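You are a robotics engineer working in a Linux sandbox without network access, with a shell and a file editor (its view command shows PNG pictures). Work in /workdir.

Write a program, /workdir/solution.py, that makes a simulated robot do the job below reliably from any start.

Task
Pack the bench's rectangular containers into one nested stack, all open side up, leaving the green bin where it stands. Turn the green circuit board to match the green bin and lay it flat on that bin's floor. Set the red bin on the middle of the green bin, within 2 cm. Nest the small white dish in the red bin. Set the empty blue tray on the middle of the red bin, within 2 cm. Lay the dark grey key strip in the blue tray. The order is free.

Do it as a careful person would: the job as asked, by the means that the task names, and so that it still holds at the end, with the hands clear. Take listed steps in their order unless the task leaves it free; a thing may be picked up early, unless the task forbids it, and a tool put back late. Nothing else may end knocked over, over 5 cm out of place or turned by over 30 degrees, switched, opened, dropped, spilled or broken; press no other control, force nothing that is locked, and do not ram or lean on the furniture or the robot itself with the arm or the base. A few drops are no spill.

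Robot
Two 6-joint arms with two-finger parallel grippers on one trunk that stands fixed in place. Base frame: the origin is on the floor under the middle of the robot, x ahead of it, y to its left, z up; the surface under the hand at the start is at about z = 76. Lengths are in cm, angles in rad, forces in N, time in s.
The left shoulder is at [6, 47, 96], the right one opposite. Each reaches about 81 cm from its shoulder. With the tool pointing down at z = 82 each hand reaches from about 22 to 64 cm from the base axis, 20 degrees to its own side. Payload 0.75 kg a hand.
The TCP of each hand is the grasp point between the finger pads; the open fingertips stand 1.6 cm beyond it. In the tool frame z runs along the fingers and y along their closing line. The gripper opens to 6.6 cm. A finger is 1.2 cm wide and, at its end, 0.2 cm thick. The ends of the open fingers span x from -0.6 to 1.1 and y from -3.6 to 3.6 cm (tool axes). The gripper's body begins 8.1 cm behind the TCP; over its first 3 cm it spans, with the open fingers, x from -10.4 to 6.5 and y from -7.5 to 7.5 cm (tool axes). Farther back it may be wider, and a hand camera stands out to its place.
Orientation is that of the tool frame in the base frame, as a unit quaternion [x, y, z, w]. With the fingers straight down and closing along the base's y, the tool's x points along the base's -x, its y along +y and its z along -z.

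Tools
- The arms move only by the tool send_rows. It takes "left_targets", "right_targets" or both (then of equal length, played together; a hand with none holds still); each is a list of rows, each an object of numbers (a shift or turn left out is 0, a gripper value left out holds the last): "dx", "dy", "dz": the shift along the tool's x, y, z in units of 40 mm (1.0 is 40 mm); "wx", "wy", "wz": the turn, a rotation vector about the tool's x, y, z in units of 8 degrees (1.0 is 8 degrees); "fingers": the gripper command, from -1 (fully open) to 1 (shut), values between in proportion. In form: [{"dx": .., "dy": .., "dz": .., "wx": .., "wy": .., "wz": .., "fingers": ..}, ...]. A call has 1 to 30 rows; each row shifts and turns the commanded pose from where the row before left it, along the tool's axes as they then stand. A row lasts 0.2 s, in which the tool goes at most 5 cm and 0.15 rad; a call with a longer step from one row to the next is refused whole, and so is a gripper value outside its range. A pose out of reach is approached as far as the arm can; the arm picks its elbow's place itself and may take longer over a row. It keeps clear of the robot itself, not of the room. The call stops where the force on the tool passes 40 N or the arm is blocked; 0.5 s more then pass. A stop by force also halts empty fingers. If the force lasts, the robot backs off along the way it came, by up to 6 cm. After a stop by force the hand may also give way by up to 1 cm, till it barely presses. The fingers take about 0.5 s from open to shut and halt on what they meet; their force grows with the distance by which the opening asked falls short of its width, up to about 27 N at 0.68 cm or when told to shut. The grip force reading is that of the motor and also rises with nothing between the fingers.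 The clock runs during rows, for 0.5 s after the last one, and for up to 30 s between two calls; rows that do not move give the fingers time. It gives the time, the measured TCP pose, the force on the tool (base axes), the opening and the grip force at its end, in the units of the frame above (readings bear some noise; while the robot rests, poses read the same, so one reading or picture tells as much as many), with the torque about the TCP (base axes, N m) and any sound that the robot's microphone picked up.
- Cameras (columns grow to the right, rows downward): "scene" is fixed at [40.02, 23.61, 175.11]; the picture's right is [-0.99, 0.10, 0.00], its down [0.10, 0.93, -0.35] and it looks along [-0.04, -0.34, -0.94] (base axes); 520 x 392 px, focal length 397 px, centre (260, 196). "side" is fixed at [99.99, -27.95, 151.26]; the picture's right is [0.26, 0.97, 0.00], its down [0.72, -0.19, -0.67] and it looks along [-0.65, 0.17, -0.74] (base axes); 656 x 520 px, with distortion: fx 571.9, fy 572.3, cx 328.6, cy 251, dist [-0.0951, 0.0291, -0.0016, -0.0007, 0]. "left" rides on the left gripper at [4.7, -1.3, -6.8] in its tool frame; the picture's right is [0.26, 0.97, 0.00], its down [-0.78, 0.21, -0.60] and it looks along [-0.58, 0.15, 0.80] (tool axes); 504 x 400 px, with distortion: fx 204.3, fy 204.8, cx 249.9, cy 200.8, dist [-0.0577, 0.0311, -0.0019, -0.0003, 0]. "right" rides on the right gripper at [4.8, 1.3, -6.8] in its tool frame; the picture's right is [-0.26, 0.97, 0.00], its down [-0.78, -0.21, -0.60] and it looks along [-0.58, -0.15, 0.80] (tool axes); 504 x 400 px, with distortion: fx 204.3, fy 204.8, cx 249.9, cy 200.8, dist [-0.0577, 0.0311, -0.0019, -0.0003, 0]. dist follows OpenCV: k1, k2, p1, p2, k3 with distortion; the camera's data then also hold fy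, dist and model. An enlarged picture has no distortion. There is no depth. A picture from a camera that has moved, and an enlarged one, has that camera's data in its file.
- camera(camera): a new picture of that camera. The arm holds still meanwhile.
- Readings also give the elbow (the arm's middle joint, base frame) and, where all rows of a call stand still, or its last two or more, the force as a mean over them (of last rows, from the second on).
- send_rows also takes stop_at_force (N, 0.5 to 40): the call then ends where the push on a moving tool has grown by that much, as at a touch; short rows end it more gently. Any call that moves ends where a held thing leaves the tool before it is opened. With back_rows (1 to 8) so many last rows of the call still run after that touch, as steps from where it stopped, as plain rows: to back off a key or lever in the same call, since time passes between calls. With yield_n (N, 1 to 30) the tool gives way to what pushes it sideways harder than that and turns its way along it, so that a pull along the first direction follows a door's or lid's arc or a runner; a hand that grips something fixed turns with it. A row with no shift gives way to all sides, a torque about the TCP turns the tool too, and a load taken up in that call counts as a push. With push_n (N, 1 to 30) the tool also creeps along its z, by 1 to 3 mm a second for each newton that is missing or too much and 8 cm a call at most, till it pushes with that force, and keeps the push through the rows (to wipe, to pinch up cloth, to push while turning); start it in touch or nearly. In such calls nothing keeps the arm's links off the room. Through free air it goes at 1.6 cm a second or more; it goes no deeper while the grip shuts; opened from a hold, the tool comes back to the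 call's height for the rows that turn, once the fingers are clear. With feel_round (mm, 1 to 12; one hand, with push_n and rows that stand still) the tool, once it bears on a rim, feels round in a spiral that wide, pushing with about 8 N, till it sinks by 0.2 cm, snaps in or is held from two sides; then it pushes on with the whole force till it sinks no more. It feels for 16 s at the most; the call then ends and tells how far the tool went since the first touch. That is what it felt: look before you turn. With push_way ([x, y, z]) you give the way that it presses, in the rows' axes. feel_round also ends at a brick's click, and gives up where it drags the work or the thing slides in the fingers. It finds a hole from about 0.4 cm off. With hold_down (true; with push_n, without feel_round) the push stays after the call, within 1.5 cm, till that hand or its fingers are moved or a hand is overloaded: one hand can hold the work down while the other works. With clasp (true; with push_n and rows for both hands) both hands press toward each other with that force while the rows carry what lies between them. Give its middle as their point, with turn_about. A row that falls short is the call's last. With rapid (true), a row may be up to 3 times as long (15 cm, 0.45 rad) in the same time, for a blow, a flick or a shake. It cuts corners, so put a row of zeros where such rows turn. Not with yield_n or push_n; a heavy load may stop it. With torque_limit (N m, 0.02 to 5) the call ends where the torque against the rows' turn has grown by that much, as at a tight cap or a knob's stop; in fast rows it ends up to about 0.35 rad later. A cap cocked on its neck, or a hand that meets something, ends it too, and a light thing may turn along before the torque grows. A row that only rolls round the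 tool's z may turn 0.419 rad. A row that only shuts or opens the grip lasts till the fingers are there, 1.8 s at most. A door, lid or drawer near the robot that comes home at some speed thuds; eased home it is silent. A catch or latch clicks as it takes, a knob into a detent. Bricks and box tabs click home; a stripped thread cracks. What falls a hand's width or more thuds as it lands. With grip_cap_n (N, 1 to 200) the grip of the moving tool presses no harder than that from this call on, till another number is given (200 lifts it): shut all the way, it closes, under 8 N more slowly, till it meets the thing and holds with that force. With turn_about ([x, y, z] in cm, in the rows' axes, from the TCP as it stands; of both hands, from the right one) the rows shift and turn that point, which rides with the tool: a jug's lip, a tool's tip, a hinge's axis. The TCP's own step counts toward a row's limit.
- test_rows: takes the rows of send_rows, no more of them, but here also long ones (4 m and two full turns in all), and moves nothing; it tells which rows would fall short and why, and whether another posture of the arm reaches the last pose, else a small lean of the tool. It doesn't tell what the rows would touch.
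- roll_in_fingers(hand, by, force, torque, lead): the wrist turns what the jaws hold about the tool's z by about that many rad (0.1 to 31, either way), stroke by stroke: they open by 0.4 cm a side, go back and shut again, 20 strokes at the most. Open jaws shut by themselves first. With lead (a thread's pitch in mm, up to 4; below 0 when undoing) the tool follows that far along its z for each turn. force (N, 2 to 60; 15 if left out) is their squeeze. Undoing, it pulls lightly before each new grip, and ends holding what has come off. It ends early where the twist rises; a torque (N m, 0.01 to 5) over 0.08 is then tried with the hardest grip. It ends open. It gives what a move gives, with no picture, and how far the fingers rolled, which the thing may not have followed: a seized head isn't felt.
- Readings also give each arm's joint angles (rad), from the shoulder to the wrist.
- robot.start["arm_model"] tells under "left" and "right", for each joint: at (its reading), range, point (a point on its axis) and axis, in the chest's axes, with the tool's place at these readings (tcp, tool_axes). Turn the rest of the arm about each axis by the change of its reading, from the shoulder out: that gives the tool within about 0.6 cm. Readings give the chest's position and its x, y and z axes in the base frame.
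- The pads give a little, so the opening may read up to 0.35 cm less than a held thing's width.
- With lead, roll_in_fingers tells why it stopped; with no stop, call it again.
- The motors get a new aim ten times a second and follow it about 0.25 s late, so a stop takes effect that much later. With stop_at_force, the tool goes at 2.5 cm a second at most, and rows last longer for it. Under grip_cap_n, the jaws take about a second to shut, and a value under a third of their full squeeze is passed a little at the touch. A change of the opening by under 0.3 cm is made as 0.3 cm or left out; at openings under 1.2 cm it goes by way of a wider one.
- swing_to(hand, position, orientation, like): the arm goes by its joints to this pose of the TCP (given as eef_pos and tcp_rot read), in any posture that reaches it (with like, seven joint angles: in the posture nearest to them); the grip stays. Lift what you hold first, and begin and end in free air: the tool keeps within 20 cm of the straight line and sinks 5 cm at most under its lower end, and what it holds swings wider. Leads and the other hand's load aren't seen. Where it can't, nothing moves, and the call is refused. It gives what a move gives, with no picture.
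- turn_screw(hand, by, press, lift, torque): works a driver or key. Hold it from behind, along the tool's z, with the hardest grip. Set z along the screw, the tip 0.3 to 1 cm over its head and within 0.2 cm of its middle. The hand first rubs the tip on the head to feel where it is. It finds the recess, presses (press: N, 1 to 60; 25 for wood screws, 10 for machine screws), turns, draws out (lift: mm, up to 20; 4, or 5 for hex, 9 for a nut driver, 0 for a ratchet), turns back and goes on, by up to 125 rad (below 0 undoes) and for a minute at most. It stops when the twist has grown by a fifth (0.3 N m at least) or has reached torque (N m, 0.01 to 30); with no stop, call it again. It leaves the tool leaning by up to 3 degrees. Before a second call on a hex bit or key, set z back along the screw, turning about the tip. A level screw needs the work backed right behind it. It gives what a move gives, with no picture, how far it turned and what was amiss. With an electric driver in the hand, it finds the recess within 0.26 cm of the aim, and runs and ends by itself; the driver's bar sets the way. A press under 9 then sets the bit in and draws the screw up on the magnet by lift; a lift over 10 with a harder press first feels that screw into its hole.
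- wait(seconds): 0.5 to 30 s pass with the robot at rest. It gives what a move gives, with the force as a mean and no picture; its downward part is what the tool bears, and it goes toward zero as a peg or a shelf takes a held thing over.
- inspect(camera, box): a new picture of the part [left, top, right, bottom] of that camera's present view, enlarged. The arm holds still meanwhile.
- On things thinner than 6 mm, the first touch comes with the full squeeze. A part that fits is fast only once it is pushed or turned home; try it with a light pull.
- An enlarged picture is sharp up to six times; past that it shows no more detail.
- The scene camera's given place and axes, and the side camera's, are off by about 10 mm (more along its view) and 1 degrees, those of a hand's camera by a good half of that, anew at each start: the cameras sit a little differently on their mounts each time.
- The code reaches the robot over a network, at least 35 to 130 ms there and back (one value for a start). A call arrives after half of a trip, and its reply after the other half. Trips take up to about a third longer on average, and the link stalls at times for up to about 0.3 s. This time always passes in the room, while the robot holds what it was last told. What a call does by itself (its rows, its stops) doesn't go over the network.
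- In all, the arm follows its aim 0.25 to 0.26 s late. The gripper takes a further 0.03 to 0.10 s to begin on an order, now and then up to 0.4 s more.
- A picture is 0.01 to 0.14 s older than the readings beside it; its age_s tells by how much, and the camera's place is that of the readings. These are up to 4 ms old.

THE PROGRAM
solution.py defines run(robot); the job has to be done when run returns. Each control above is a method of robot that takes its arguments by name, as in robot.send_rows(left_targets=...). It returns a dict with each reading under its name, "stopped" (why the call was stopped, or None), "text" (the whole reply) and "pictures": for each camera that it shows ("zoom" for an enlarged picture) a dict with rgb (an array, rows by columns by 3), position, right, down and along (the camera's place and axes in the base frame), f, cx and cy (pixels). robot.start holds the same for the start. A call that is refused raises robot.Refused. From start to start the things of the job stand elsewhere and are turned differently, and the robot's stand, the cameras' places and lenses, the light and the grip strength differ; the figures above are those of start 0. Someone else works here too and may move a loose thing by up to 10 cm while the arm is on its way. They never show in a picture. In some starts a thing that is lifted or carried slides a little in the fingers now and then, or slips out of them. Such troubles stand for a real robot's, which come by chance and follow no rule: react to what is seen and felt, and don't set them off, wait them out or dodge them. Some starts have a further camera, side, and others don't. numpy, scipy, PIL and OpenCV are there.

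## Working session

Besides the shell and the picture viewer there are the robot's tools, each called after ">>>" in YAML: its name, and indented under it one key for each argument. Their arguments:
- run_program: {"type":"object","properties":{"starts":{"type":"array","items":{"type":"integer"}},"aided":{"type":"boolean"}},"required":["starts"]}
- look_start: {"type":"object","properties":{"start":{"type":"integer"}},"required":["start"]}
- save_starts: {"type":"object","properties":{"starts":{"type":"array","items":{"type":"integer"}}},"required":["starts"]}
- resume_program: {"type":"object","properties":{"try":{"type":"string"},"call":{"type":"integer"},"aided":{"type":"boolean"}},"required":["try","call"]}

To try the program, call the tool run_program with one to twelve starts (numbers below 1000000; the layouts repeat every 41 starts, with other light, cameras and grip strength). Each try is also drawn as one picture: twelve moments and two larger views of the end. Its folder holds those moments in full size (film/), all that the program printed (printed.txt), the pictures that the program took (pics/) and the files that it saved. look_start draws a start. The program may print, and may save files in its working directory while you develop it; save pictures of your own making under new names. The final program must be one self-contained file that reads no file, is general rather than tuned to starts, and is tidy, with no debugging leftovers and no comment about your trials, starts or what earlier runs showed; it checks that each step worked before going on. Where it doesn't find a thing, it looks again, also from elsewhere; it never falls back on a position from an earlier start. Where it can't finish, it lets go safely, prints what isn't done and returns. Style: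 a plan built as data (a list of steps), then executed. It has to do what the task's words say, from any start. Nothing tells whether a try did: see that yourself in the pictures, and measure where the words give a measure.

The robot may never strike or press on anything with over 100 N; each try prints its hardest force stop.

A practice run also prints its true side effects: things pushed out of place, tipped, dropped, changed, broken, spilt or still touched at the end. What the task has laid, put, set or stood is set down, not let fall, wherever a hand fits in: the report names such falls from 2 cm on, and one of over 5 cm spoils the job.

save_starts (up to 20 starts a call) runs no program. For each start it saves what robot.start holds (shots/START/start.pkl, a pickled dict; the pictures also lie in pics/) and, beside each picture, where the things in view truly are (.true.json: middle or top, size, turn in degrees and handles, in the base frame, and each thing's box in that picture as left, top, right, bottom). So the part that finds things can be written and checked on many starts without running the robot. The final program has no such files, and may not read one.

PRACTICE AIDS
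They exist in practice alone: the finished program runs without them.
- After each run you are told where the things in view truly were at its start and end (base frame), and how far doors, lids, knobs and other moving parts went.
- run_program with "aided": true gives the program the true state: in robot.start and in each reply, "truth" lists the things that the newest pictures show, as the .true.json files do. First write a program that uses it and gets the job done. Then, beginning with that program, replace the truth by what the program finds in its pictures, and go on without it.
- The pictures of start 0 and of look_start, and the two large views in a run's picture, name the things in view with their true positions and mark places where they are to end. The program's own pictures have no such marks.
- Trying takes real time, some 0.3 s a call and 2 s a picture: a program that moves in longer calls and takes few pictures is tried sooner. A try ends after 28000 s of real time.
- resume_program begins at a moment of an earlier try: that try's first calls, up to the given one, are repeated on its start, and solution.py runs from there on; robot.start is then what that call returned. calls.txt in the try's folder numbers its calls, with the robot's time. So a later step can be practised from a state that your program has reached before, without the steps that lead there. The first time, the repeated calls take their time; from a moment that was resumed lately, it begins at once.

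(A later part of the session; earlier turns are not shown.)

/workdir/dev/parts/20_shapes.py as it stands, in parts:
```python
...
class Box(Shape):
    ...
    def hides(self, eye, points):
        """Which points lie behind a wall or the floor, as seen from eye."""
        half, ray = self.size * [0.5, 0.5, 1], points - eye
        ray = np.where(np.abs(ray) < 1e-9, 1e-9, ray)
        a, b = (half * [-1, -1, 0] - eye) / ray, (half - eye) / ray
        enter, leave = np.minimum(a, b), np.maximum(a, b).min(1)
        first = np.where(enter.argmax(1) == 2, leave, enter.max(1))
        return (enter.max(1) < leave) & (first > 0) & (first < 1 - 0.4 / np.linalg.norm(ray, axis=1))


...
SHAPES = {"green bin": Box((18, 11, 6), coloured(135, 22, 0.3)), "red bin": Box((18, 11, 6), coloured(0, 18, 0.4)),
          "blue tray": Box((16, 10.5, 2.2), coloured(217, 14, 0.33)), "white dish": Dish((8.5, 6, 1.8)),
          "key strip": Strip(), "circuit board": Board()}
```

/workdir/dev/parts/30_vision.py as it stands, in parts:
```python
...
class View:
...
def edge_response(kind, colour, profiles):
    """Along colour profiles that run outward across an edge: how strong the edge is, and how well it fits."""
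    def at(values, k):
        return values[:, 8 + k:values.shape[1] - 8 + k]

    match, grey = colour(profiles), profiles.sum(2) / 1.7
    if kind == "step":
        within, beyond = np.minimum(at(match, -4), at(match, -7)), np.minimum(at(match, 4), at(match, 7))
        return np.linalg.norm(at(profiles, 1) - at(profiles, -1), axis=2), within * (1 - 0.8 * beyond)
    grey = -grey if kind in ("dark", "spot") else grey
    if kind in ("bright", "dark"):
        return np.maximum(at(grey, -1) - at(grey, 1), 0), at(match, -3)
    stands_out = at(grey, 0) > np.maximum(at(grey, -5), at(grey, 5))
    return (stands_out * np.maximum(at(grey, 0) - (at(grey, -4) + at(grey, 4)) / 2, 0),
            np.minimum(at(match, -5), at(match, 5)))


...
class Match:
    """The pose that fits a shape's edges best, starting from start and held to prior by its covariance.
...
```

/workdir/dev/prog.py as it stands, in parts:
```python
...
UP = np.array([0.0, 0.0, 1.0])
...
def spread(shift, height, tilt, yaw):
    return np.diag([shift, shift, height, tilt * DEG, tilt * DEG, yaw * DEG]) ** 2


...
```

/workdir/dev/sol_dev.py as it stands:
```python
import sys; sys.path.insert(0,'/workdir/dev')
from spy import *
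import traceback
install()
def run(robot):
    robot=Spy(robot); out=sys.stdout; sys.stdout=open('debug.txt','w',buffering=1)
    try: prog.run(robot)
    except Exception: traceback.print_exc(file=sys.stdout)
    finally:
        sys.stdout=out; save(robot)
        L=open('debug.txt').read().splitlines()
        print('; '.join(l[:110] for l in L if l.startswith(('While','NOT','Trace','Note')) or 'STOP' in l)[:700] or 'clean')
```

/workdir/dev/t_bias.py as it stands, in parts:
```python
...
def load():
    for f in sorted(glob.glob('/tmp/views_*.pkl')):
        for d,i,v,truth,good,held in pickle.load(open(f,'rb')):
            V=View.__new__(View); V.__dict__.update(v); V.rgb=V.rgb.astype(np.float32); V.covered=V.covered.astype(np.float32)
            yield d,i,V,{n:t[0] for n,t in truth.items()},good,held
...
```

View /workdir/viz/t.png

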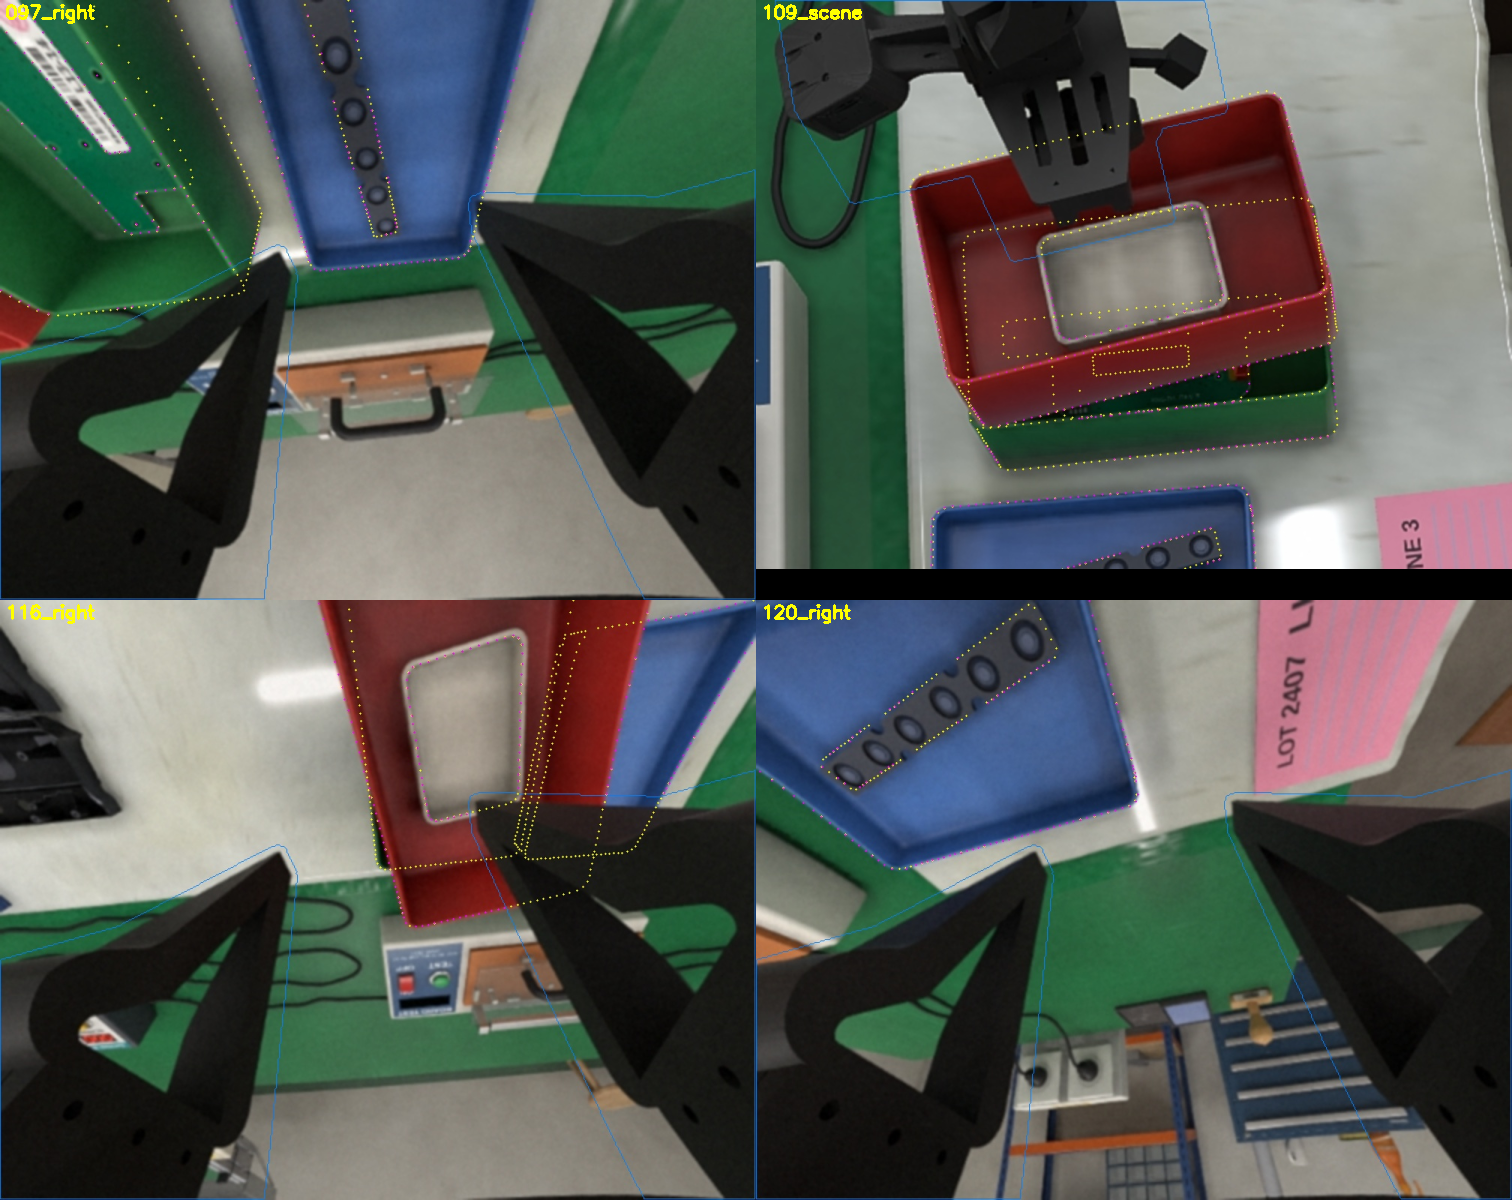

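```bash
cd /workdir/dev; export OMP_NUM_THREADS=1 OPENBLAS_NUM_THREADS=1; python - <<'E'
def sub(f,a,b):
    s=open(f).read(); assert s.count(a)==1,(f,a,s.count(a)); open(f,'w').write(s.replace(a,b))
sub('parts/20_shapes.py','''        a, b = (half * [-1, -1, 0] - eye) / ray, (half - eye) / ray''','''        a, b = (half * [-1, -1, 0] + 0.5 * UP - eye) / ray, (half - eye) / ray''')
sub('parts/20_shapes.py','(first < 1 - 0.4 / np','(first < 1 - 0.3 / np')
sub('parts/30_vision.py','''    if kind in ("bright", "dark"):
        return np.maximum(at(grey, -1) - at(grey, 1), 0), at(match, -3)
''','''    if kind in ("bright", "dark"):
        tint = (kind == "dark") * np.maximum(np.ptp(at(profiles, 1), axis=2) - np.ptp(at(profiles, -1), axis=2), 0)
        return np.maximum(at(grey, -1) - at(grey, 1) + tint, 0), at(match, -3)
''')
E
./build.sh; cat > t_sup.py <<'E'
from t_bias import *
cam={(d,i):p for d,i,p in pickle.load(open('/tmp/campos.pkl','rb'))}; S=collections.defaultdict(list)
for d,i,V,truth,good,held in load():
    if (d,i) not in cam: continue
    V.pose=cam[d,i]; kind='wrist' if V.camera!='scene' else 'zoom' if V.f[0]>700 else 'scene'
    for n in truth:
        if n in held or (len(sys.argv)>1 and n!=sys.argv[1]): continue
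        m=Match(V,SHAPES[n],truth[n],truth[n],spread(.15,.15,.5,1),[(SHAPES[o],truth[o]) for o in truth if o!=n and SHAPES[o].wall])
        if m.visible>.3: S[n,kind,'in' if truth[n][2,3]>76.25 else ''].append(m.support)
for k in sorted(S): print(k,len(S[k]),np.percentile(S[k],[0,10,50,90]))
E
python t_sup.py; cp sol_dev.py ../solution.py
```

```text
('blue tray', 'scene', '') 42 [0.62 0.63 0.65 0.71]
('blue tray', 'scene', 'in') 4 [0.55 0.57 0.62 0.65]
('blue tray', 'wrist', '') 71 [0.4  0.49 0.62 0.73]
('blue tray', 'wrist', 'in') 3 [0.62 0.62 0.66 0.66]
('blue tray', 'zoom', '') 17 [0.44 0.52 0.71 0.77]
('circuit board', 'scene', '') 23 [0.22 0.27 0.41 0.51]
('circuit board', 'scene', 'in') 14 [0.28 0.3  0.34 0.41]
('circuit board', 'wrist', '') 38 [0.15 0.32 0.53 0.72]
('circuit board', 'wrist', 'in') 14 [0.36 0.37 0.68 0.8 ]
('circuit board', 'zoom', '') 4 [0.19 0.28 0.54 0.61]
('circuit board', 'zoom', 'in') 6 [0.56 0.66 0.79 0.8 ]
('green bin', 'scene', '') 43 [0.19 0.33 0.54 0.68]
('green bin', 'wrist', '') 64 [0.19 0.33 0.52 0.65]
('green bin', 'zoom', '') 20 [0.17 0.3  0.54 0.72]
('key strip', 'scene', '') 30 [0.61 0.62 0.65 0.86]
('key strip', 'scene', 'in') 16 [0.63 0.67 0.72 0.76]
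('key strip', 'wrist', '') 45 [0.4  0.6  0.78 0.86]
('key strip', 'wrist', 'in') 20 [0.32 0.42 0.53 0.61]
('key strip', 'zoom', '') 9 [0.65 0.67 0.85 0.87]
('key strip', 'zoom', 'in') 4 [0.46 0.48 0.56 0.7 ]
('red bin', 'scene', '') 37 [0.48 0.49 0.6  0.69]
('red bin', 'scene', 'in') 9 [0.48 0.49 0.56 0.71]
('red bin', 'wrist', '') 51 [0.43 0.49 0.67 0.85]
('red bin', 'wrist', 'in') 6 [0.45 0.47 0.74 0.79]
('red bin', 'zoom', '') 11 [0.44 0.45 0.53 0.65]
('red bin', 'zoom', 'in') 1 [0.54 0.54 0.54 0.54]
('white dish', 'scene', '') 24 [0.41 0.44 0.47 0.57]
('white dish', 'scene', 'in') 18 [0.16 0.21 0.36 0.55]
('white dish', 'wrist', '') 22 [0.16 0.24 0.69 0.85]
('white dish', 'wrist', 'in') 24 [0.   0.39 0.74 0.8 ]
('white dish', 'zoom', '') 1 [0.86 0.86 0.86 0.86]
('white dish', 'zoom', 'in') 6 [0.47 0.54 0.65 0.72]
```

>>> run_program:
  starts: [7,9,11,10,22,29]
  aided: true

```text
start 7: the program ran to its end; ended at 321 s after 181 calls; force stops 0; side effects: none; picture: runs/012_start7/film.png
truly, at the start (base frame, cm): circuit board middle [45.7, 20.1, 75.8], turned 32.0 degrees; green tested bin top [60.6, -17.1, 76.2], turned -173.0 degrees; red reject bin middle [57.7, -34.1, 79.0], turned -90.0 degrees; green tested bin middle [60.6, -17.1, 79.0], turned -173.0 degrees; screw dish middle [41.7, -25.2, 76.9], turned -13.0 degrees; red reject bin top [57.7, -34.1, 76.2], turned -90.0 degrees; key strip tray middle [54.4, 2.2, 77.1], turned -92.0 degrees; silicone key strip middle [41.5, -16.4, 76.4], turned -26.0 degrees; key strip tray top [54.4, 2.2, 76.2], turned -92.0 degrees; lot card middle [41.6, 0.0, 76.1], turned -90.0 degrees; panel housing middle [41.9, -54.9, 77.5], turned -90.0 degrees
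truly, at the end (base frame, cm): circuit board middle [59.8, -16.7, 76.9], turned -83.0 degrees; green tested bin top [60.6, -17.1, 76.2], turned -173.0 degrees; red reject bin middle [60.7, -17.2, 85.0], turned -2.0 degrees; green tested bin middle [60.6, -17.1, 79.0], turned -173.0 degrees; screw dish middle [61.7, -19.3, 83.3], turned 85.0 degrees; red reject bin top [60.7, -17.2, 82.2], turned -2.0 degrees; key strip tray middle [60.9, -17.3, 89.1], turned -165.0 degrees; silicone key strip middle [60.8, -17.3, 88.8], turned 129.0 degrees; key strip tray top [60.9, -17.3, 88.2], turned -165.0 degrees; inspection stamp middle [45.0, 43.5, 79.2], turned 0.0 degrees; panel housing middle [41.9, -54.9, 77.5], turned -90.0 degrees; panel housing middle [48.9, -54.9, 77.5], turned -90.0 degrees; ink pad middle [58.5, 44.2, 76.1], turned -90.0 degrees; screwdriver bit middle [46.6, -77.8, 77.1], turned to -0.0 degrees (shut 0.0, open 360.0); panel housing middle [56.0, -55.2, 77.5], turned -90.0 degrees; torque ring middle [49.9, -77.8, 77.1], turned to -0.0 degrees (shut -90.0, open 90.0)
truly, parts that move: screwdriver bit turns from 0 (shut) to 360 (open) degrees: -0 at the start, -0 to -0 on the way, -0 at the end; torque ring turns from -90 (shut) to 90 (open) degrees: -0 at the start, -0 to -0 on the way, -0 at the end; tester lid turns from 0 (shut) to 100 (open) degrees: -0 at the start, -0 to -0 on the way, -0 at the end; tester power switch turns from -12 (shut) to 12 (open) degrees: -12 at the start, -12 to -12 on the way, -12 at the end; test button slides from 0 (shut) to 4 (open) mm: -0 at the start, -0 to -0 on the way, -0 at the end
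While putting the circuit board in the green bin: the circuit board lies elsewhere than planned for.

start 9: the program ran to its end; ended at 433 s after 207 calls; force stops 0; side effects: none; picture: runs/012_start9/film.png
truly, at the start (base frame, cm): circuit board middle [58.0, 15.0, 75.8], turned -21.0 degrees; green tested bin top [53.0, -22.0, 76.2], turned -90.0 degrees; red reject bin middle [52.3, -36.3, 79.0], turned -90.0 degrees; green tested bin middle [53.0, -22.0, 79.0], turned -90.0 degrees; screw dish middle [36.1, -34.0, 76.9], turned 0.0 degrees; red reject bin top [52.3, -36.3, 76.2], turned -90.0 degrees; key strip tray middle [52.5, -9.6, 77.1], turned -92.0 degrees; silicone key strip middle [37.5, -21.8, 76.4], turned 131.0 degrees; key strip tray top [52.5, -9.6, 76.2], turned -92.0 degrees; inspection stamp middle [40.0, 38.5, 79.2], turned 0.0 degrees; ink pad middle [53.5, 39.2, 76.1], turned -90.0 degrees; panel housing middle [36.9, -59.9, 77.5], turned -90.0 degrees; tester mains plug middle [69.5, 43.8, 81.9], turned 0.0 degrees; panel housing middle [43.9, -59.9, 77.5], turned -90.0 degrees; panel housing middle [51.0, -60.2, 77.5], turned -90.0 degrees; lot card middle [36.6, -5.0, 76.1], turned -90.0 degrees
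truly, at the end (base frame, cm): circuit board middle [52.9, -22.0, 76.9], turned -3.0 degrees; red reject bin middle [53.2, -22.3, 85.0], turned -81.0 degrees; green tested bin middle [53.0, -22.0, 79.0], turned -90.0 degrees; screw dish middle [53.1, -22.4, 83.3], turned 9.0 degrees; red reject bin top [53.2, -22.3, 82.2], turned -81.0 degrees; key strip tray middle [53.3, -22.4, 89.1], turned -98.0 degrees; silicone key strip middle [53.5, -22.3, 88.8], turned 173.0 degrees; key strip tray top [53.3, -22.4, 88.2], turned -98.0 degrees; inspection stamp middle [40.0, 38.5, 79.2], turned 0.0 degrees; panel housing middle [36.9, -59.9, 77.5], turned -90.0 degrees; panel housing middle [43.9, -59.9, 77.5], turned -90.0 degrees; ink pad middle [53.5, 39.2, 76.1], turned -90.0 degrees; panel housing middle [51.0, -60.2, 77.5], turned -90.0 degrees; screwdriver bit middle [41.6, -82.8, 77.1], turned to -0.0 degrees (shut 0.0, open 360.0); torque ring middle [44.9, -82.8, 77.1], turned to -0.0 degrees (shut -90.0, open 90.0); screwdriver trigger middle [50.8, -83.0, 79.5], turned to -0.0 degrees (shut 0.0, open 9.0)
truly, parts that move: screwdriver bit turns from 0 (shut) to 360 (open) degrees: -0 at the start, -0 to -0 on the way, -0 at the end; torque ring turns from -90 (shut) to 90 (open) degrees: -0 at the start, -0 to -0 on the way, -0 at the end; tester lid turns from 0 (shut) to 100 (open) degrees: -0 at the start, -0 to -0 on the way, -0 at the end; test button slides from 0 (shut) to 4 (open) mm: -0 at the start, -0 to -0 on the way, -0 at the end; tester power switch turns from -12 (shut) to 12 (open) degrees: -12 at the start, -12 to -12 on the way, -12 at the end; screwdriver trigger turns from 0 (shut) to 9 (open) degrees: -0 at the start, -0 to -0 on the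 way, -0 at the end
While putting the circuit board in the green bin: the circuit board lies elsewhere than planned for.; While putting the circuit board in the green bin: the circuit board lies elsewhere than planned for.; While putting the circuit board in the green bin: the circuit board lies elsewhere than planned for.; While putting the circuit board in the green bin: the circuit board lies elsewhere than planned for.; While putting the circuit board in the green bin: the circuit board lies elsewhere than planned for.

start 11: the program ran to its end; ended at 260 s after 168 calls; force stops 0; side effects: none; picture: runs/012_start11/film.png
truly, at the start (base frame, cm): circuit board middle [58.1, 14.3, 75.8], turned -35.0 degrees; green tested bin top [51.0, -20.0, 76.2], turned 93.0 degrees; red reject bin middle [56.0, -34.6, 79.0], turned -90.0 degrees; green tested bin middle [51.0, -20.0, 79.0], turned 93.0 degrees; screw dish middle [41.6, -34.3, 76.9], turned 96.0 degrees; red reject bin top [56.0, -34.6, 76.2], turned -90.0 degrees; key strip tray middle [49.5, -2.4, 77.1], turned -92.0 degrees; silicone key strip middle [34.4, -19.8, 76.4], turned 64.0 degrees; key strip tray top [49.5, -2.4, 76.2], turned -92.0 degrees; lot card middle [36.6, -5.0, 76.1], turned -90.0 degrees; inspection stamp middle [40.0, 38.5, 79.2], turned 0.0 degrees
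truly, at the end (base frame, cm): circuit board middle [51.4, -20.9, 76.9], turned -177.0 degrees; green tested bin top [51.0, -20.0, 76.2], turned 93.0 degrees; red reject bin middle [51.0, -19.9, 85.0], turned -97.0 degrees; green tested bin middle [51.0, -20.0, 79.0], turned 93.0 degrees; screw dish middle [50.9, -20.0, 83.3], turned 173.0 degrees; red reject bin top [51.0, -19.9, 82.2], turned -97.0 degrees; key strip tray middle [51.0, -19.6, 89.1], turned -79.0 degrees; silicone key strip middle [51.1, -20.6, 88.8], turned 23.0 degrees; key strip tray top [51.0, -19.6, 88.2], turned -79.0 degrees; inspection stamp middle [40.0, 38.5, 79.2], turned 0.0 degrees; panel housing middle [36.9, -59.9, 77.5], turned -90.0 degrees; panel housing middle [43.9, -59.9, 77.5], turned -90.0 degrees; ink pad middle [53.5, 39.2, 76.1], turned -90.0 degrees; panel housing middle [51.0, -60.2, 77.5], turned -90.0 degrees; screwdriver bit middle [41.6, -82.8, 77.1], turned to -0.0 degrees (shut 0.0, open 360.0); torque ring middle [44.9, -82.8, 77.1], turned to 0.0 degrees (shut -90.0, open 90.0)
truly, parts that move: screwdriver bit turns from 0 (shut) to 360 (open) degrees: -0 at the start, -0 to -0 on the way, -0 at the end; torque ring turns from -90 (shut) to 90 (open) degrees: 0 at the start, 0 to 0 on the way, 0 at the end; tester lid turns from 0 (shut) to 100 (open) degrees: -0 at the start, -0 to -0 on the way, -0 at the end; tester power switch turns from -12 (shut) to 12 (open) degrees: -12 at the start, -12 to -12 on the way, -12 at the end; test button slides from 0 (shut) to 4 (open) mm: -0 at the start, -0 to -0 on the way, -0 at the end
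clean

start 10: the program ran to its end; ended at 368 s after 208 calls; force stops 0; side effects: none; picture: runs/012_start10/film.png
truly, at the start (base frame, cm): circuit board middle [54.4, 28.9, 75.8], turned -91.0 degrees; green tested bin top [58.5, -15.5, 76.2], turned -83.0 degrees; red reject bin middle [60.9, -30.8, 79.0], turned -90.0 degrees; green tested bin middle [58.5, -15.5, 79.0], turned -83.0 degrees; screw dish middle [41.0, -34.4, 76.9], turned -49.0 degrees; red reject bin top [60.9, -30.8, 76.2], turned -90.0 degrees; key strip tray middle [54.2, 2.3, 77.1], turned -92.0 degrees; silicone key strip middle [40.5, -13.2, 76.4], turned -133.0 degrees; key strip tray top [54.2, 2.3, 76.2], turned -92.0 degrees; lot card middle [41.6, 0.0, 76.1], turned -90.0 degrees; panel housing middle [41.9, -54.9, 77.5], turned -90.0 degrees; panel housing middle [48.9, -54.9, 77.5], turned -90.0 degrees; panel housing middle [56.0, -55.2, 77.5], turned -90.0 degrees
truly, at the end (base frame, cm): circuit board middle [59.3, -16.1, 76.9], turned -173.0 degrees; green tested bin top [58.5, -15.5, 76.2], turned -83.0 degrees; red reject bin middle [58.5, -15.4, 85.0], turned -92.0 degrees; green tested bin middle [58.5, -15.5, 79.0], turned -83.0 degrees; screw dish middle [58.6, -15.4, 83.3], turned -3.0 degrees; red reject bin top [58.5, -15.4, 82.2], turned -92.0 degrees; key strip tray middle [58.7, -15.2, 89.1], turned -74.0 degrees; silicone key strip middle [59.0, -15.0, 88.8], turned -141.0 degrees; key strip tray top [58.7, -15.2, 88.2], turned -74.0 degrees; inspection stamp middle [45.0, 43.5, 79.2], turned 0.0 degrees; panel housing middle [41.9, -54.9, 77.5], turned -90.0 degrees; panel housing middle [48.9, -54.9, 77.5], turned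 -90.0 degrees; ink pad middle [58.5, 44.2, 76.1], turned -90.0 degrees; screwdriver bit middle [46.6, -77.8, 77.1], turned to -0.0 degrees (shut 0.0, open 360.0); panel housing middle [56.0, -55.2, 77.5], turned -90.0 degrees; torque ring middle [49.9, -77.8, 77.1], turned to -0.0 degrees (shut -90.0, open 90.0)
truly, parts that move: screwdriver bit turns from 0 (shut) to 360 (open) degrees: -0 at the start, -0 to -0 on the way, -0 at the end; torque ring turns from -90 (shut) to 90 (open) degrees: -0 at the start, -0 to -0 on the way, -0 at the end; tester power switch turns from -12 (shut) to 12 (open) degrees: -12 at the start, -12 to -12 on the way, -12 at the end; test button slides from 0 (shut) to 4 (open) mm: -0 at the start, -0 to -0 on the way, -0 at the end; tester lid turns from 0 (shut) to 100 (open) degrees: -0 at the start, -0 to -0 on the way, -0 at the end
While putting the circuit board in the green bin: the circuit board is not seen where it was.

start 22: the program ran to its end; ended at 380 s after 241 calls; force stops 0; side effects: none; picture: runs/012_start22/film.png
truly, at the start (base frame, cm): circuit board middle [58.8, 18.9, 75.8], turned -134.0 degrees; green tested bin top [56.3, -13.6, 76.2], turned 92.0 degrees; red reject bin middle [58.1, -30.4, 79.0], turned -90.0 degrees; green tested bin middle [56.3, -13.6, 79.0], turned 92.0 degrees; screw dish middle [41.0, -33.4, 76.9], turned -112.0 degrees; red reject bin top [58.1, -30.4, 76.2], turned -90.0 degrees; key strip tray middle [54.8, 3.5, 77.1], turned -92.0 degrees; silicone key strip middle [38.8, -15.7, 76.4], turned -99.0 degrees; key strip tray top [54.8, 3.5, 76.2], turned -92.0 degrees; lot card middle [41.6, 0.0, 76.1], turned -90.0 degrees; panel housing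 middle [41.9, -54.9, 77.5], turned -90.0 degrees; panel housing middle [48.9, -54.9, 77.5], turned -90.0 degrees; panel housing middle [56.0, -55.2, 77.5], turned -90.0 degrees
truly, at the end (base frame, cm): circuit board middle [57.0, -15.3, 76.9], turned 1.0 degrees; green tested bin top [56.3, -13.6, 76.2], turned 92.0 degrees; red reject bin middle [56.6, -13.7, 85.0], turned -98.0 degrees; green tested bin middle [56.3, -13.6, 79.0], turned 92.0 degrees; screw dish middle [57.2, -12.5, 83.3], turned 172.0 degrees; red reject bin top [56.6, -13.7, 82.2], turned -98.0 degrees; key strip tray middle [56.9, -14.5, 89.1], turned -114.0 degrees; silicone key strip middle [57.0, -14.5, 88.8], turned 167.0 degrees; key strip tray top [56.9, -14.5, 88.2], turned -114.0 degrees; inspection stamp middle [45.0, 43.5, 79.2], turned 0.0 degrees; panel housing middle [41.9, -54.9, 77.5], turned -90.0 degrees; panel housing middle [48.9, -54.9, 77.5], turned -90.0 degrees; screwdriver bit middle [46.6, -77.8, 77.1], turned to -0.0 degrees (shut 0.0, open 360.0); ink pad middle [58.5, 44.2, 76.1], turned -90.0 degrees; panel housing middle [56.0, -55.2, 77.5], turned -90.0 degrees; torque ring middle [49.9, -77.8, 77.1], turned to -0.0 degrees (shut -90.0, open 90.0)
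truly, parts that move: screwdriver bit turns from 0 (shut) to 360 (open) degrees: -0 at the start, -0 to -0 on the way, -0 at the end; torque ring turns from -90 (shut) to 90 (open) degrees: -0 at the start, -0 to -0 on the way, -0 at the end; tester lid turns from 0 (shut) to 100 (open) degrees: -0 at the start, -0 to -0 on the way, -0 at the end; tester power switch turns from -12 (shut) to 12 (open) degrees: -12 at the start, -12 to -12 on the way, -12 at the end; test button slides from 0 (shut) to 4 (open) mm: -0 at the start, -0 to -0 on the way, -0 at the end
clean

start 29: the program ran to its end; ended at 306 s after 182 calls; force stops 0; side effects: none; picture: runs/012_start29/film.png
truly, at the start (base frame, cm): circuit board middle [49.3, 16.5, 75.8], turned -172.0 degrees; green tested bin top [55.3, -17.8, 76.2], turned -95.0 degrees; red reject bin middle [54.4, -38.8, 79.0], turned -90.0 degrees; green tested bin middle [55.3, -17.8, 79.0], turned -95.0 degrees; screw dish middle [35.6, -37.8, 76.9], turned -87.0 degrees; red reject bin top [54.4, -38.8, 76.2], turned -90.0 degrees; key strip tray middle [56.8, -4.0, 77.1], turned -92.0 degrees; silicone key strip middle [36.2, -20.8, 76.4], turned 49.0 degrees; key strip tray top [56.8, -4.0, 76.2], turned -92.0 degrees; lot card middle [36.6, -5.0, 76.1], turned -90.0 degrees; panel housing middle [36.9, -59.9, 77.5], turned -90.0 degrees; panel housing middle [43.9, -59.9, 77.5], turned -90.0 degrees; panel housing middle [51.0, -60.2, 77.5], turned -90.0 degrees
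truly, at the end (base frame, cm): circuit board middle [56.6, -16.1, 76.9], turned 175.0 degrees; green tested bin top [55.3, -17.8, 76.2], turned -95.0 degrees; red reject bin middle [55.4, -18.0, 85.0], turned -86.0 degrees; green tested bin middle [55.3, -17.8, 79.0], turned -95.0 degrees; screw dish middle [55.5, -17.9, 83.3], turned 4.0 degrees; red reject bin top [55.4, -18.0, 82.2], turned -86.0 degrees; key strip tray middle [55.5, -18.0, 89.1], turned -104.0 degrees; silicone key strip middle [55.7, -18.0, 88.8], turned 10.0 degrees; key strip tray top [55.5, -18.0, 88.2], turned -104.0 degrees; inspection stamp middle [40.0, 38.5, 79.2], turned 0.0 degrees; panel housing middle [36.9, -59.9, 77.5], turned -90.0 degrees; panel housing middle [43.9, -59.9, 77.5], turned -90.0 degrees; ink pad middle [53.5, 39.2, 76.1], turned -90.0 degrees; panel housing middle [51.0, -60.2, 77.5], turned -90.0 degrees; screwdriver bit middle [41.6, -82.8, 77.1], turned to -0.0 degrees (shut 0.0, open 360.0); torque ring middle [44.9, -82.8, 77.1], turned to -0.0 degrees (shut -90.0, open 90.0)
truly, parts that move: screwdriver bit turns from 0 (shut) to 360 (open) degrees: -0 at the start, -0 to -0 on the way, -0 at the end; torque ring turns from -90 (shut) to 90 (open) degrees: -0 at the start, -0 to -0 on the way, -0 at the end; tester lid turns from 0 (shut) to 100 (open) degrees: -0 at the start, -0 to -0 on the way, -0 at the end; test button slides from 0 (shut) to 4 (open) mm: -0 at the start, -0 to -0 on the way, -0 at the end; tester power switch turns from -12 (shut) to 12 (open) degrees: -12 at the start, -12 to -12 on the way, -12 at the end
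While putting the circuit board in the green bin: the circuit board lies elsewhere than planned for.
```

```bash
cd /workdir/runs; sed -n '14,52p' 012_start9/debug.txt | cut -c1-330
```

```text
[13] left: blue v0.9 s0.36 m1 d1.15 | circu v1.0 s0.56 m36 d1.58
[13] left: blue v1.0 s0.49 m45 d2.44 | green v0.8 s0.19 m13 d1.44 | red v0.6 s0.26 m6 d0.94 | key v0.6 s0.68 m5 d0.80
[13] left: blue v0.9 s0.35 m0 d0.88 | circu v1.0 s0.56 m42 d1.87 | green v0.1 s0.00 m0 d0.00
[13] left: blue v1.0 s0.45 m46 d2.38 | green v0.8 s0.17 m8 d1.10 | red v0.6 s0.28 m6 d1.07 | key v0.5 s0.40 m3 d0.39
plan the circuit board in the green bin 10.2 left [36.  -7.5 76. ] (1, 0) [ 0.28  0.   -0.96]
[15] left: circu v0.9 s0.09 m1 d0.38 | <circu 1r 1s M1.01 s0.38 v1.0 @57.6,15.0,76.1 t1, M0.66 s0.09 v1.0 @60.5,16.4,75.3 t0> | <circu 7r 4s M1.29 s0.69 v1.0 @57.3,15.1,76.3 t1, M1.21 s0.68 v1.0 @57.3,15.1,76.3 t1> | RELOCATED circu by [ 0.27  2.18  0.75 -0.02 -0.    0.02]
While putting the circuit board in the green bin: the circuit board lies elsewhere than planned for.
[20] scene: green v1.0 s0.61 m0 d0.07 | red v1.0 s0.64 m0 d0.05 | blue v1.0 s0.61 m0 d0.03 | white v1.0 s0.39 m0 d0.02 | circu v1.0 s0.20 m30 d1.73 | key v1.0 s0.85 m0 d0.01
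[21] scene: circu v1.0 s0.74 m43 d2.06 | <circu 1r 1s M1.75 s0.80 v1.0 @56.9,12.9,75.5 t0, M0.94 s0.29 v1.0 @56.5,12.9,75.4 t0> | RELOCATED circu by [-0.29 -2.18 -0.76  0.02  0.   -0.02]
plan the circuit board in the green bin 10.7 left [36.  -7.5 76. ] (1, 0) [ 0.28  0.   -0.96]
[23] left: circu v1.0 s0.36 m45 d2.27 | <circu 1r 1s M1.28 s0.67 v1.0 @57.3,15.1,76.3 t1, M0.65 s0.10 v1.0 @60.2,16.1,75.4 t0> | RELOCATED circu by [ 0.36  2.17  0.37 -0.01 -0.    0.02]
While putting the circuit board in the green bin: the circuit board lies elsewhere than planned for.
[28] scene: green v1.0 s0.63 m0 d0.05 | red v1.0 s0.65 m0 d0.05 | blue v1.0 s0.63 m0 d0.02 | white v1.0 s0.40 m0 d0.02 | circu v1.0 s0.20 m31 d1.84 | key v1.0 s0.85 m0 d0.01
[29] scene: circu v1.0 s0.77 m44 d2.19 | <circu 1r 1s M1.74 s0.81 v1.0 @57.1,12.9,75.5 t0, M0.94 s0.30 v1.0 @56.6,12.8,75.5 t0> | RELOCATED circu by [-0.23 -2.25 -0.38  0.01  0.   -0.02]
plan the circuit board in the green bin 11.8 left [36.  -7.5 76. ] (3, 0) [ 0.41  0.   -0.91]
[31] left: circu v0.8 s0.74 m38 d2.21 | <circu 1r 1s M1.57 s0.74 v0.8 @57.3,15.0,75.9 t1, M0.84 s0.30 v0.8 @56.8,15.0,76.0 t1> | RELOCATED circu by [ 0.17  2.21  0.23 -0.01 -0.    0.01]
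While putting the circuit board in the green bin: the circuit board lies elsewhere than planned for.
[36] scene: green v1.0 s0.63 m0 d0.04 | red v1.0 s0.64 m0 d0.04 | blue v1.0 s0.63 m0 d0.02 | white v1.0 s0.38 m0 d0.02 | circu v1.0 s0.26 m29 d1.94 | key v1.0 s0.85 m0 d0.01
[37] scene: circu v1.0 s0.78 m36 d2.16 | <circu 1r 1s M1.75 s0.81 v1.0 @57.1,12.8,75.6 t0, M0.95 s0.29 v1.0 @56.7,12.8,75.5 t0> | RELOCATED circu by [-0.12 -2.2  -0.2   0.01  0.   -0.02]
plan the circuit board in the green bin 12.1 left [37.5 -4.5 76. ] (1, 1) [ 0.41 -0.   -0.91]
[40] left: circu v0.9 s0.74 m38 d2.45 | <circu 1r 1s M1.64 s0.76 v0.9 @57.2,15.3,75.7 t0, M0.89 s0.26 v1.0 @56.8,15.2,75.7 t0> | RELOCATED circu by [ 0.08  2.48  0.09 -0.    0.    0.02]
While putting the circuit board in the green bin: the circuit board lies elsewhere than planned for.
[46] scene: green v1.0 s0.64 m0 d0.04 | red v1.0 s0.64 m0 d0.03 | blue v1.0 s0.64 m0 d0.01 | white v1.0 s0.38 m0 d0.02 | circu v1.0 s0.30 m34 d2.30 | key v1.0 s0.85 m0 d0.01
[47] scene: circu v1.0 s0.79 m39 d2.44 | <circu 1r 1s M1.76 s0.81 v1.0 @57.1,12.8,75.6 t0, M0.93 s0.28 v1.0 @56.7,12.8,75.5 t0> | RELOCATED circu by [-0.05 -2.48 -0.09  0.   -0.   -0.02]
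plan the circuit board in the green bin 12.2 left [36.  -7.5 76. ] (1, 0) [ 0.28  0.   -0.96]
[49] left: circu v1.0 s0.66 m32 d2.22 | <circu 1r 1s M1.38 s0.67 v1.0 @57.3,15.0,75.8 t1, M0.65 s0.09 v1.0 @60.0,16.2,75.3 t0> | RELOCATED circu by [ 0.11  2.27  0.14 -0.01  0.    0.01]
While putting the circuit board in the green bin: the circuit board lies elsewhere than planned for.
[54] scene: green v1.0 s0.65 m0 d0.03 | red v1.0 s0.64 m0 d0.03 | blue v1.0 s0.64 m0 d0.01 | white v1.0 s0.38 m0 d0.02 | circu v1.0 s0.31 m28 d2.09 | key v1.0 s0.85 m0 d0.01
plan the circuit board in the green bin 12.1 left [36.  -7.5 76. ] (3, 0) [ 0.41  0.   -0.91]
[56] left: circu v0.9 s0.73 m0 d0.03 | blue v0.2 s0.05 m1 d0.22
[58] left: circu v0.9 s0.72 m5 d0.19
   at [ 0.1  -0.06 -0.15]
   gripped 5.83 [ 0.04 -0.02 -0.22]
[63] left: circu v0.9 s0.68 m0 d0.08
[64] scene: 
   held [-0.02  0.01  0.19  0.01  0.   -0.01] 5.83 [True, None]
[66] left: red v0.6 s0.48 m5 d0.84 | white v1.0 s0.65 m1 d0.21 | circu v0.9 s0.47 m1 d0.07 | <circu 5r 1s M1.16 s0.37 v0.9 @36.3,-7.4,79.4 t8, M0.86 s0.31 v0.9 @36.1,-6.5,79.5 t16> | green v0.4 s0.53 m2 d0.27 | blue v0.3 s0.49 m19 d0.94 | key v1.0 s0.55 m0 d0.03
[67] scene: blue v0.4 s0.57 m0 d0.02 | green v0.2 s0.44 m0 d0.01 | key v0.2 s0.68 m0 d0.02
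   held [-0.02  0.02  0.12 -0.03  0.01  0.02] 5.83 [True, None]
```

```bash
cd /workdir/runs; grep -E "^plan|RELOC|NOFING|While" 012_start22/debug.txt | tail -n +7 | sed -E 's/\|[^<]*</ </' | cut -c1-260; for s in 7 10 29; do echo == $s; grep -B1 While 012_start$s/debug.txt | cut -c1-330; done
```

```text
plan the circuit board in the green bin 16.1 left [42.   1.5 76. ] (0, 0) [ 0.    0.14 -0.99]
[35] left: NOFINGERS | circu v1.0 s0.49 m1 d0.27 | white v0.7 s0.39 m1 d0.06 | blue v0.3 s0.81 m0 d0.02 | green v0.2 s0.71 m3 d0.10 | key v0.7 s0.75 m0 d0.03
plan the circuit board in the green bin 6.2 right False (1, 0) [ 0.  0. -1.]
plan the white dish in the red bin 0.7 right False (6, 1) [-0. -0. -1.]
plan the key strip in the blue tray 7.1 right False (1, 0) [ 0.64  0.   -0.77]
plan the red bin on the green bin 0.4 right False (0, 0) [ 0.28  0.   -0.96]
plan the white dish in the red bin 2.5 right False (7, 0) [ 0.    0.28 -0.96]
[152] right: white v1.0 s0.46 m3 d0.21  <white 7r 1s M1.60 s0.69 v1.0 @57.5,-10.9,82.6 t0, M1.46 s0.68 v1.0 @57.6,-10.9,82.5 t1> | RELOCATED white by [ 0.33  0.24 -0.29  0.11  0.01  0.  ] | red v0.4 s0.67 m3 d0.24 | blue v0.3 s0.67 m1 d0.13 | key v0.8 s0.63 m1
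plan the blue tray on the red bin 5.3 right False (8, 0) [ 0.    0.64 -0.77]
[182] right: blue v0.4 s0.50 m1 d0.08  <blue 4r 1s M1.01 s0.71 v0.3 @55.1,4.3,76.1 t0, M0.28 s0.08 v0.7 @54.7,8.2,75.7 t1> | RELOCATED blue by [-0.16  0.1   0.    0.01  0.   -0.  ] | key v1.0 s0.44 m1 d0.49
plan the key strip in the blue tray 2.2 right False (0, 0) [ 0.53  0.   -0.85]
[210] right: blue v0.4 s0.75 m2 d0.06  <key 8r 1s M1.19 s0.67 v0.8 @57.2,-12.6,88.7 t1, M0.93 s0.49 v0.9 @60.3,-12.6,88.7 t1> | RELOCATED key by [-0.18  0.04 -0.14  0.08 -0.01  0.  ]
[218] right: blue v0.4 s0.32 m2 d0.13  <blue 4r 1s M0.88 s0.64 v0.3 @59.3,-14.1,88.3 t0, M0.86 s0.56 v0.3 @60.6,-9.3,82.1 t1> | RELOCATED blue by [ 1.94 -1.24 -0.04 -0.01 -0.01  0.  ] | key v0.5 s0.82 m0 d0.24
[222] scene: red v0.5 s0.34 m0 d0.01  <blue 4r 1s M0.62 s0.50 v0.4 @58.0,-13.8,84.5 t1, M0.22 s0.01 v0.5 @55.1,-12.6,76.0 t0> | <blue 7r 2s M0.68 s0.62 v0.5 @57.8,-13.6,85.3 t3, M0.58 s0.52 v0.4 @58.1,-14.0,85.7 t18> | RELOCATED blue by [-1.53  0.5  -2.95  0.0
[224] right: red v0.5 s0.09 m1 d0.11  <blue 4r 1s M0.86 s0.63 v0.4 @55.9,-12.5,88.2 t0, M0.84 s0.60 v0.4 @58.2,-13.6,88.2 t0> | RELOCATED blue by [-1.91  1.11  2.93 -0.04 -0.03  0.  ] | key v0.5 s0.83 m0 d0.03
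[241] scene: blue v1.0 s0.13 m2 d0.06  <blue 4r 1s M1.35 s0.68 v1.0 @57.2,-13.8,88.3 t1, M1.29 s0.65 v0.4 @58.1,-15.2,82.1 t1> | RELOCATED blue by [-0.15 -0.51  0.09 -0.01  0.01  0.  ] | red v0.7 s0.41 m0 d0.01 | green v0.5 s0.35 m0 d0.01 | key v1.0 s0.71 m1 d
== 7
[17] left: circu v0.8 s0.04 m0 d0.02 | <circu 3r 2s M1.13 s0.80 v0.4 @53.7,17.6,75.3 t0, M0.79 s0.46 v0.4 @53.1,17.6,75.6 t0> | RELOCATED circu by [ 7.89 -3.48  0.03  0.    0.   -0.12] | blue v0.3 s0.81 m0 d0.01
While putting the circuit board in the green bin: the circuit board lies elsewhere than planned for.
== 10
[70] left: circu v0.5 s0.04 m0 d0.01 | <circu 1r 1s M0.41 s0.07 v0.9 @52.6,28.5,75.5 t0, M0.40 s0.07 v0.9 @51.4,26.6,75.7 t0> | <circu 7r 4s M0.41 s0.16 v0.7 @52.0,27.1,78.3 t22, M0.31 s0.10 v0.7 @52.1,26.9,78.1 t25>
While putting the circuit board in the green bin: the circuit board is not seen where it was.
== 29
[17] left: blue v0.5 s0.62 m0 d0.04 | circu v0.6 s0.02 m0 d0.01 | <circu 3r 2s M1.14 s0.85 v0.3 @43.5,10.2,75.4 t0, M0.82 s0.52 v0.4 @43.7,10.7,75.6 t0> | RELOCATED circu by [-5.11 -6.06  0.03  0.    0.   -0.03]
While putting the circuit board in the green bin: the circuit board lies elsewhere than planned for.
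```

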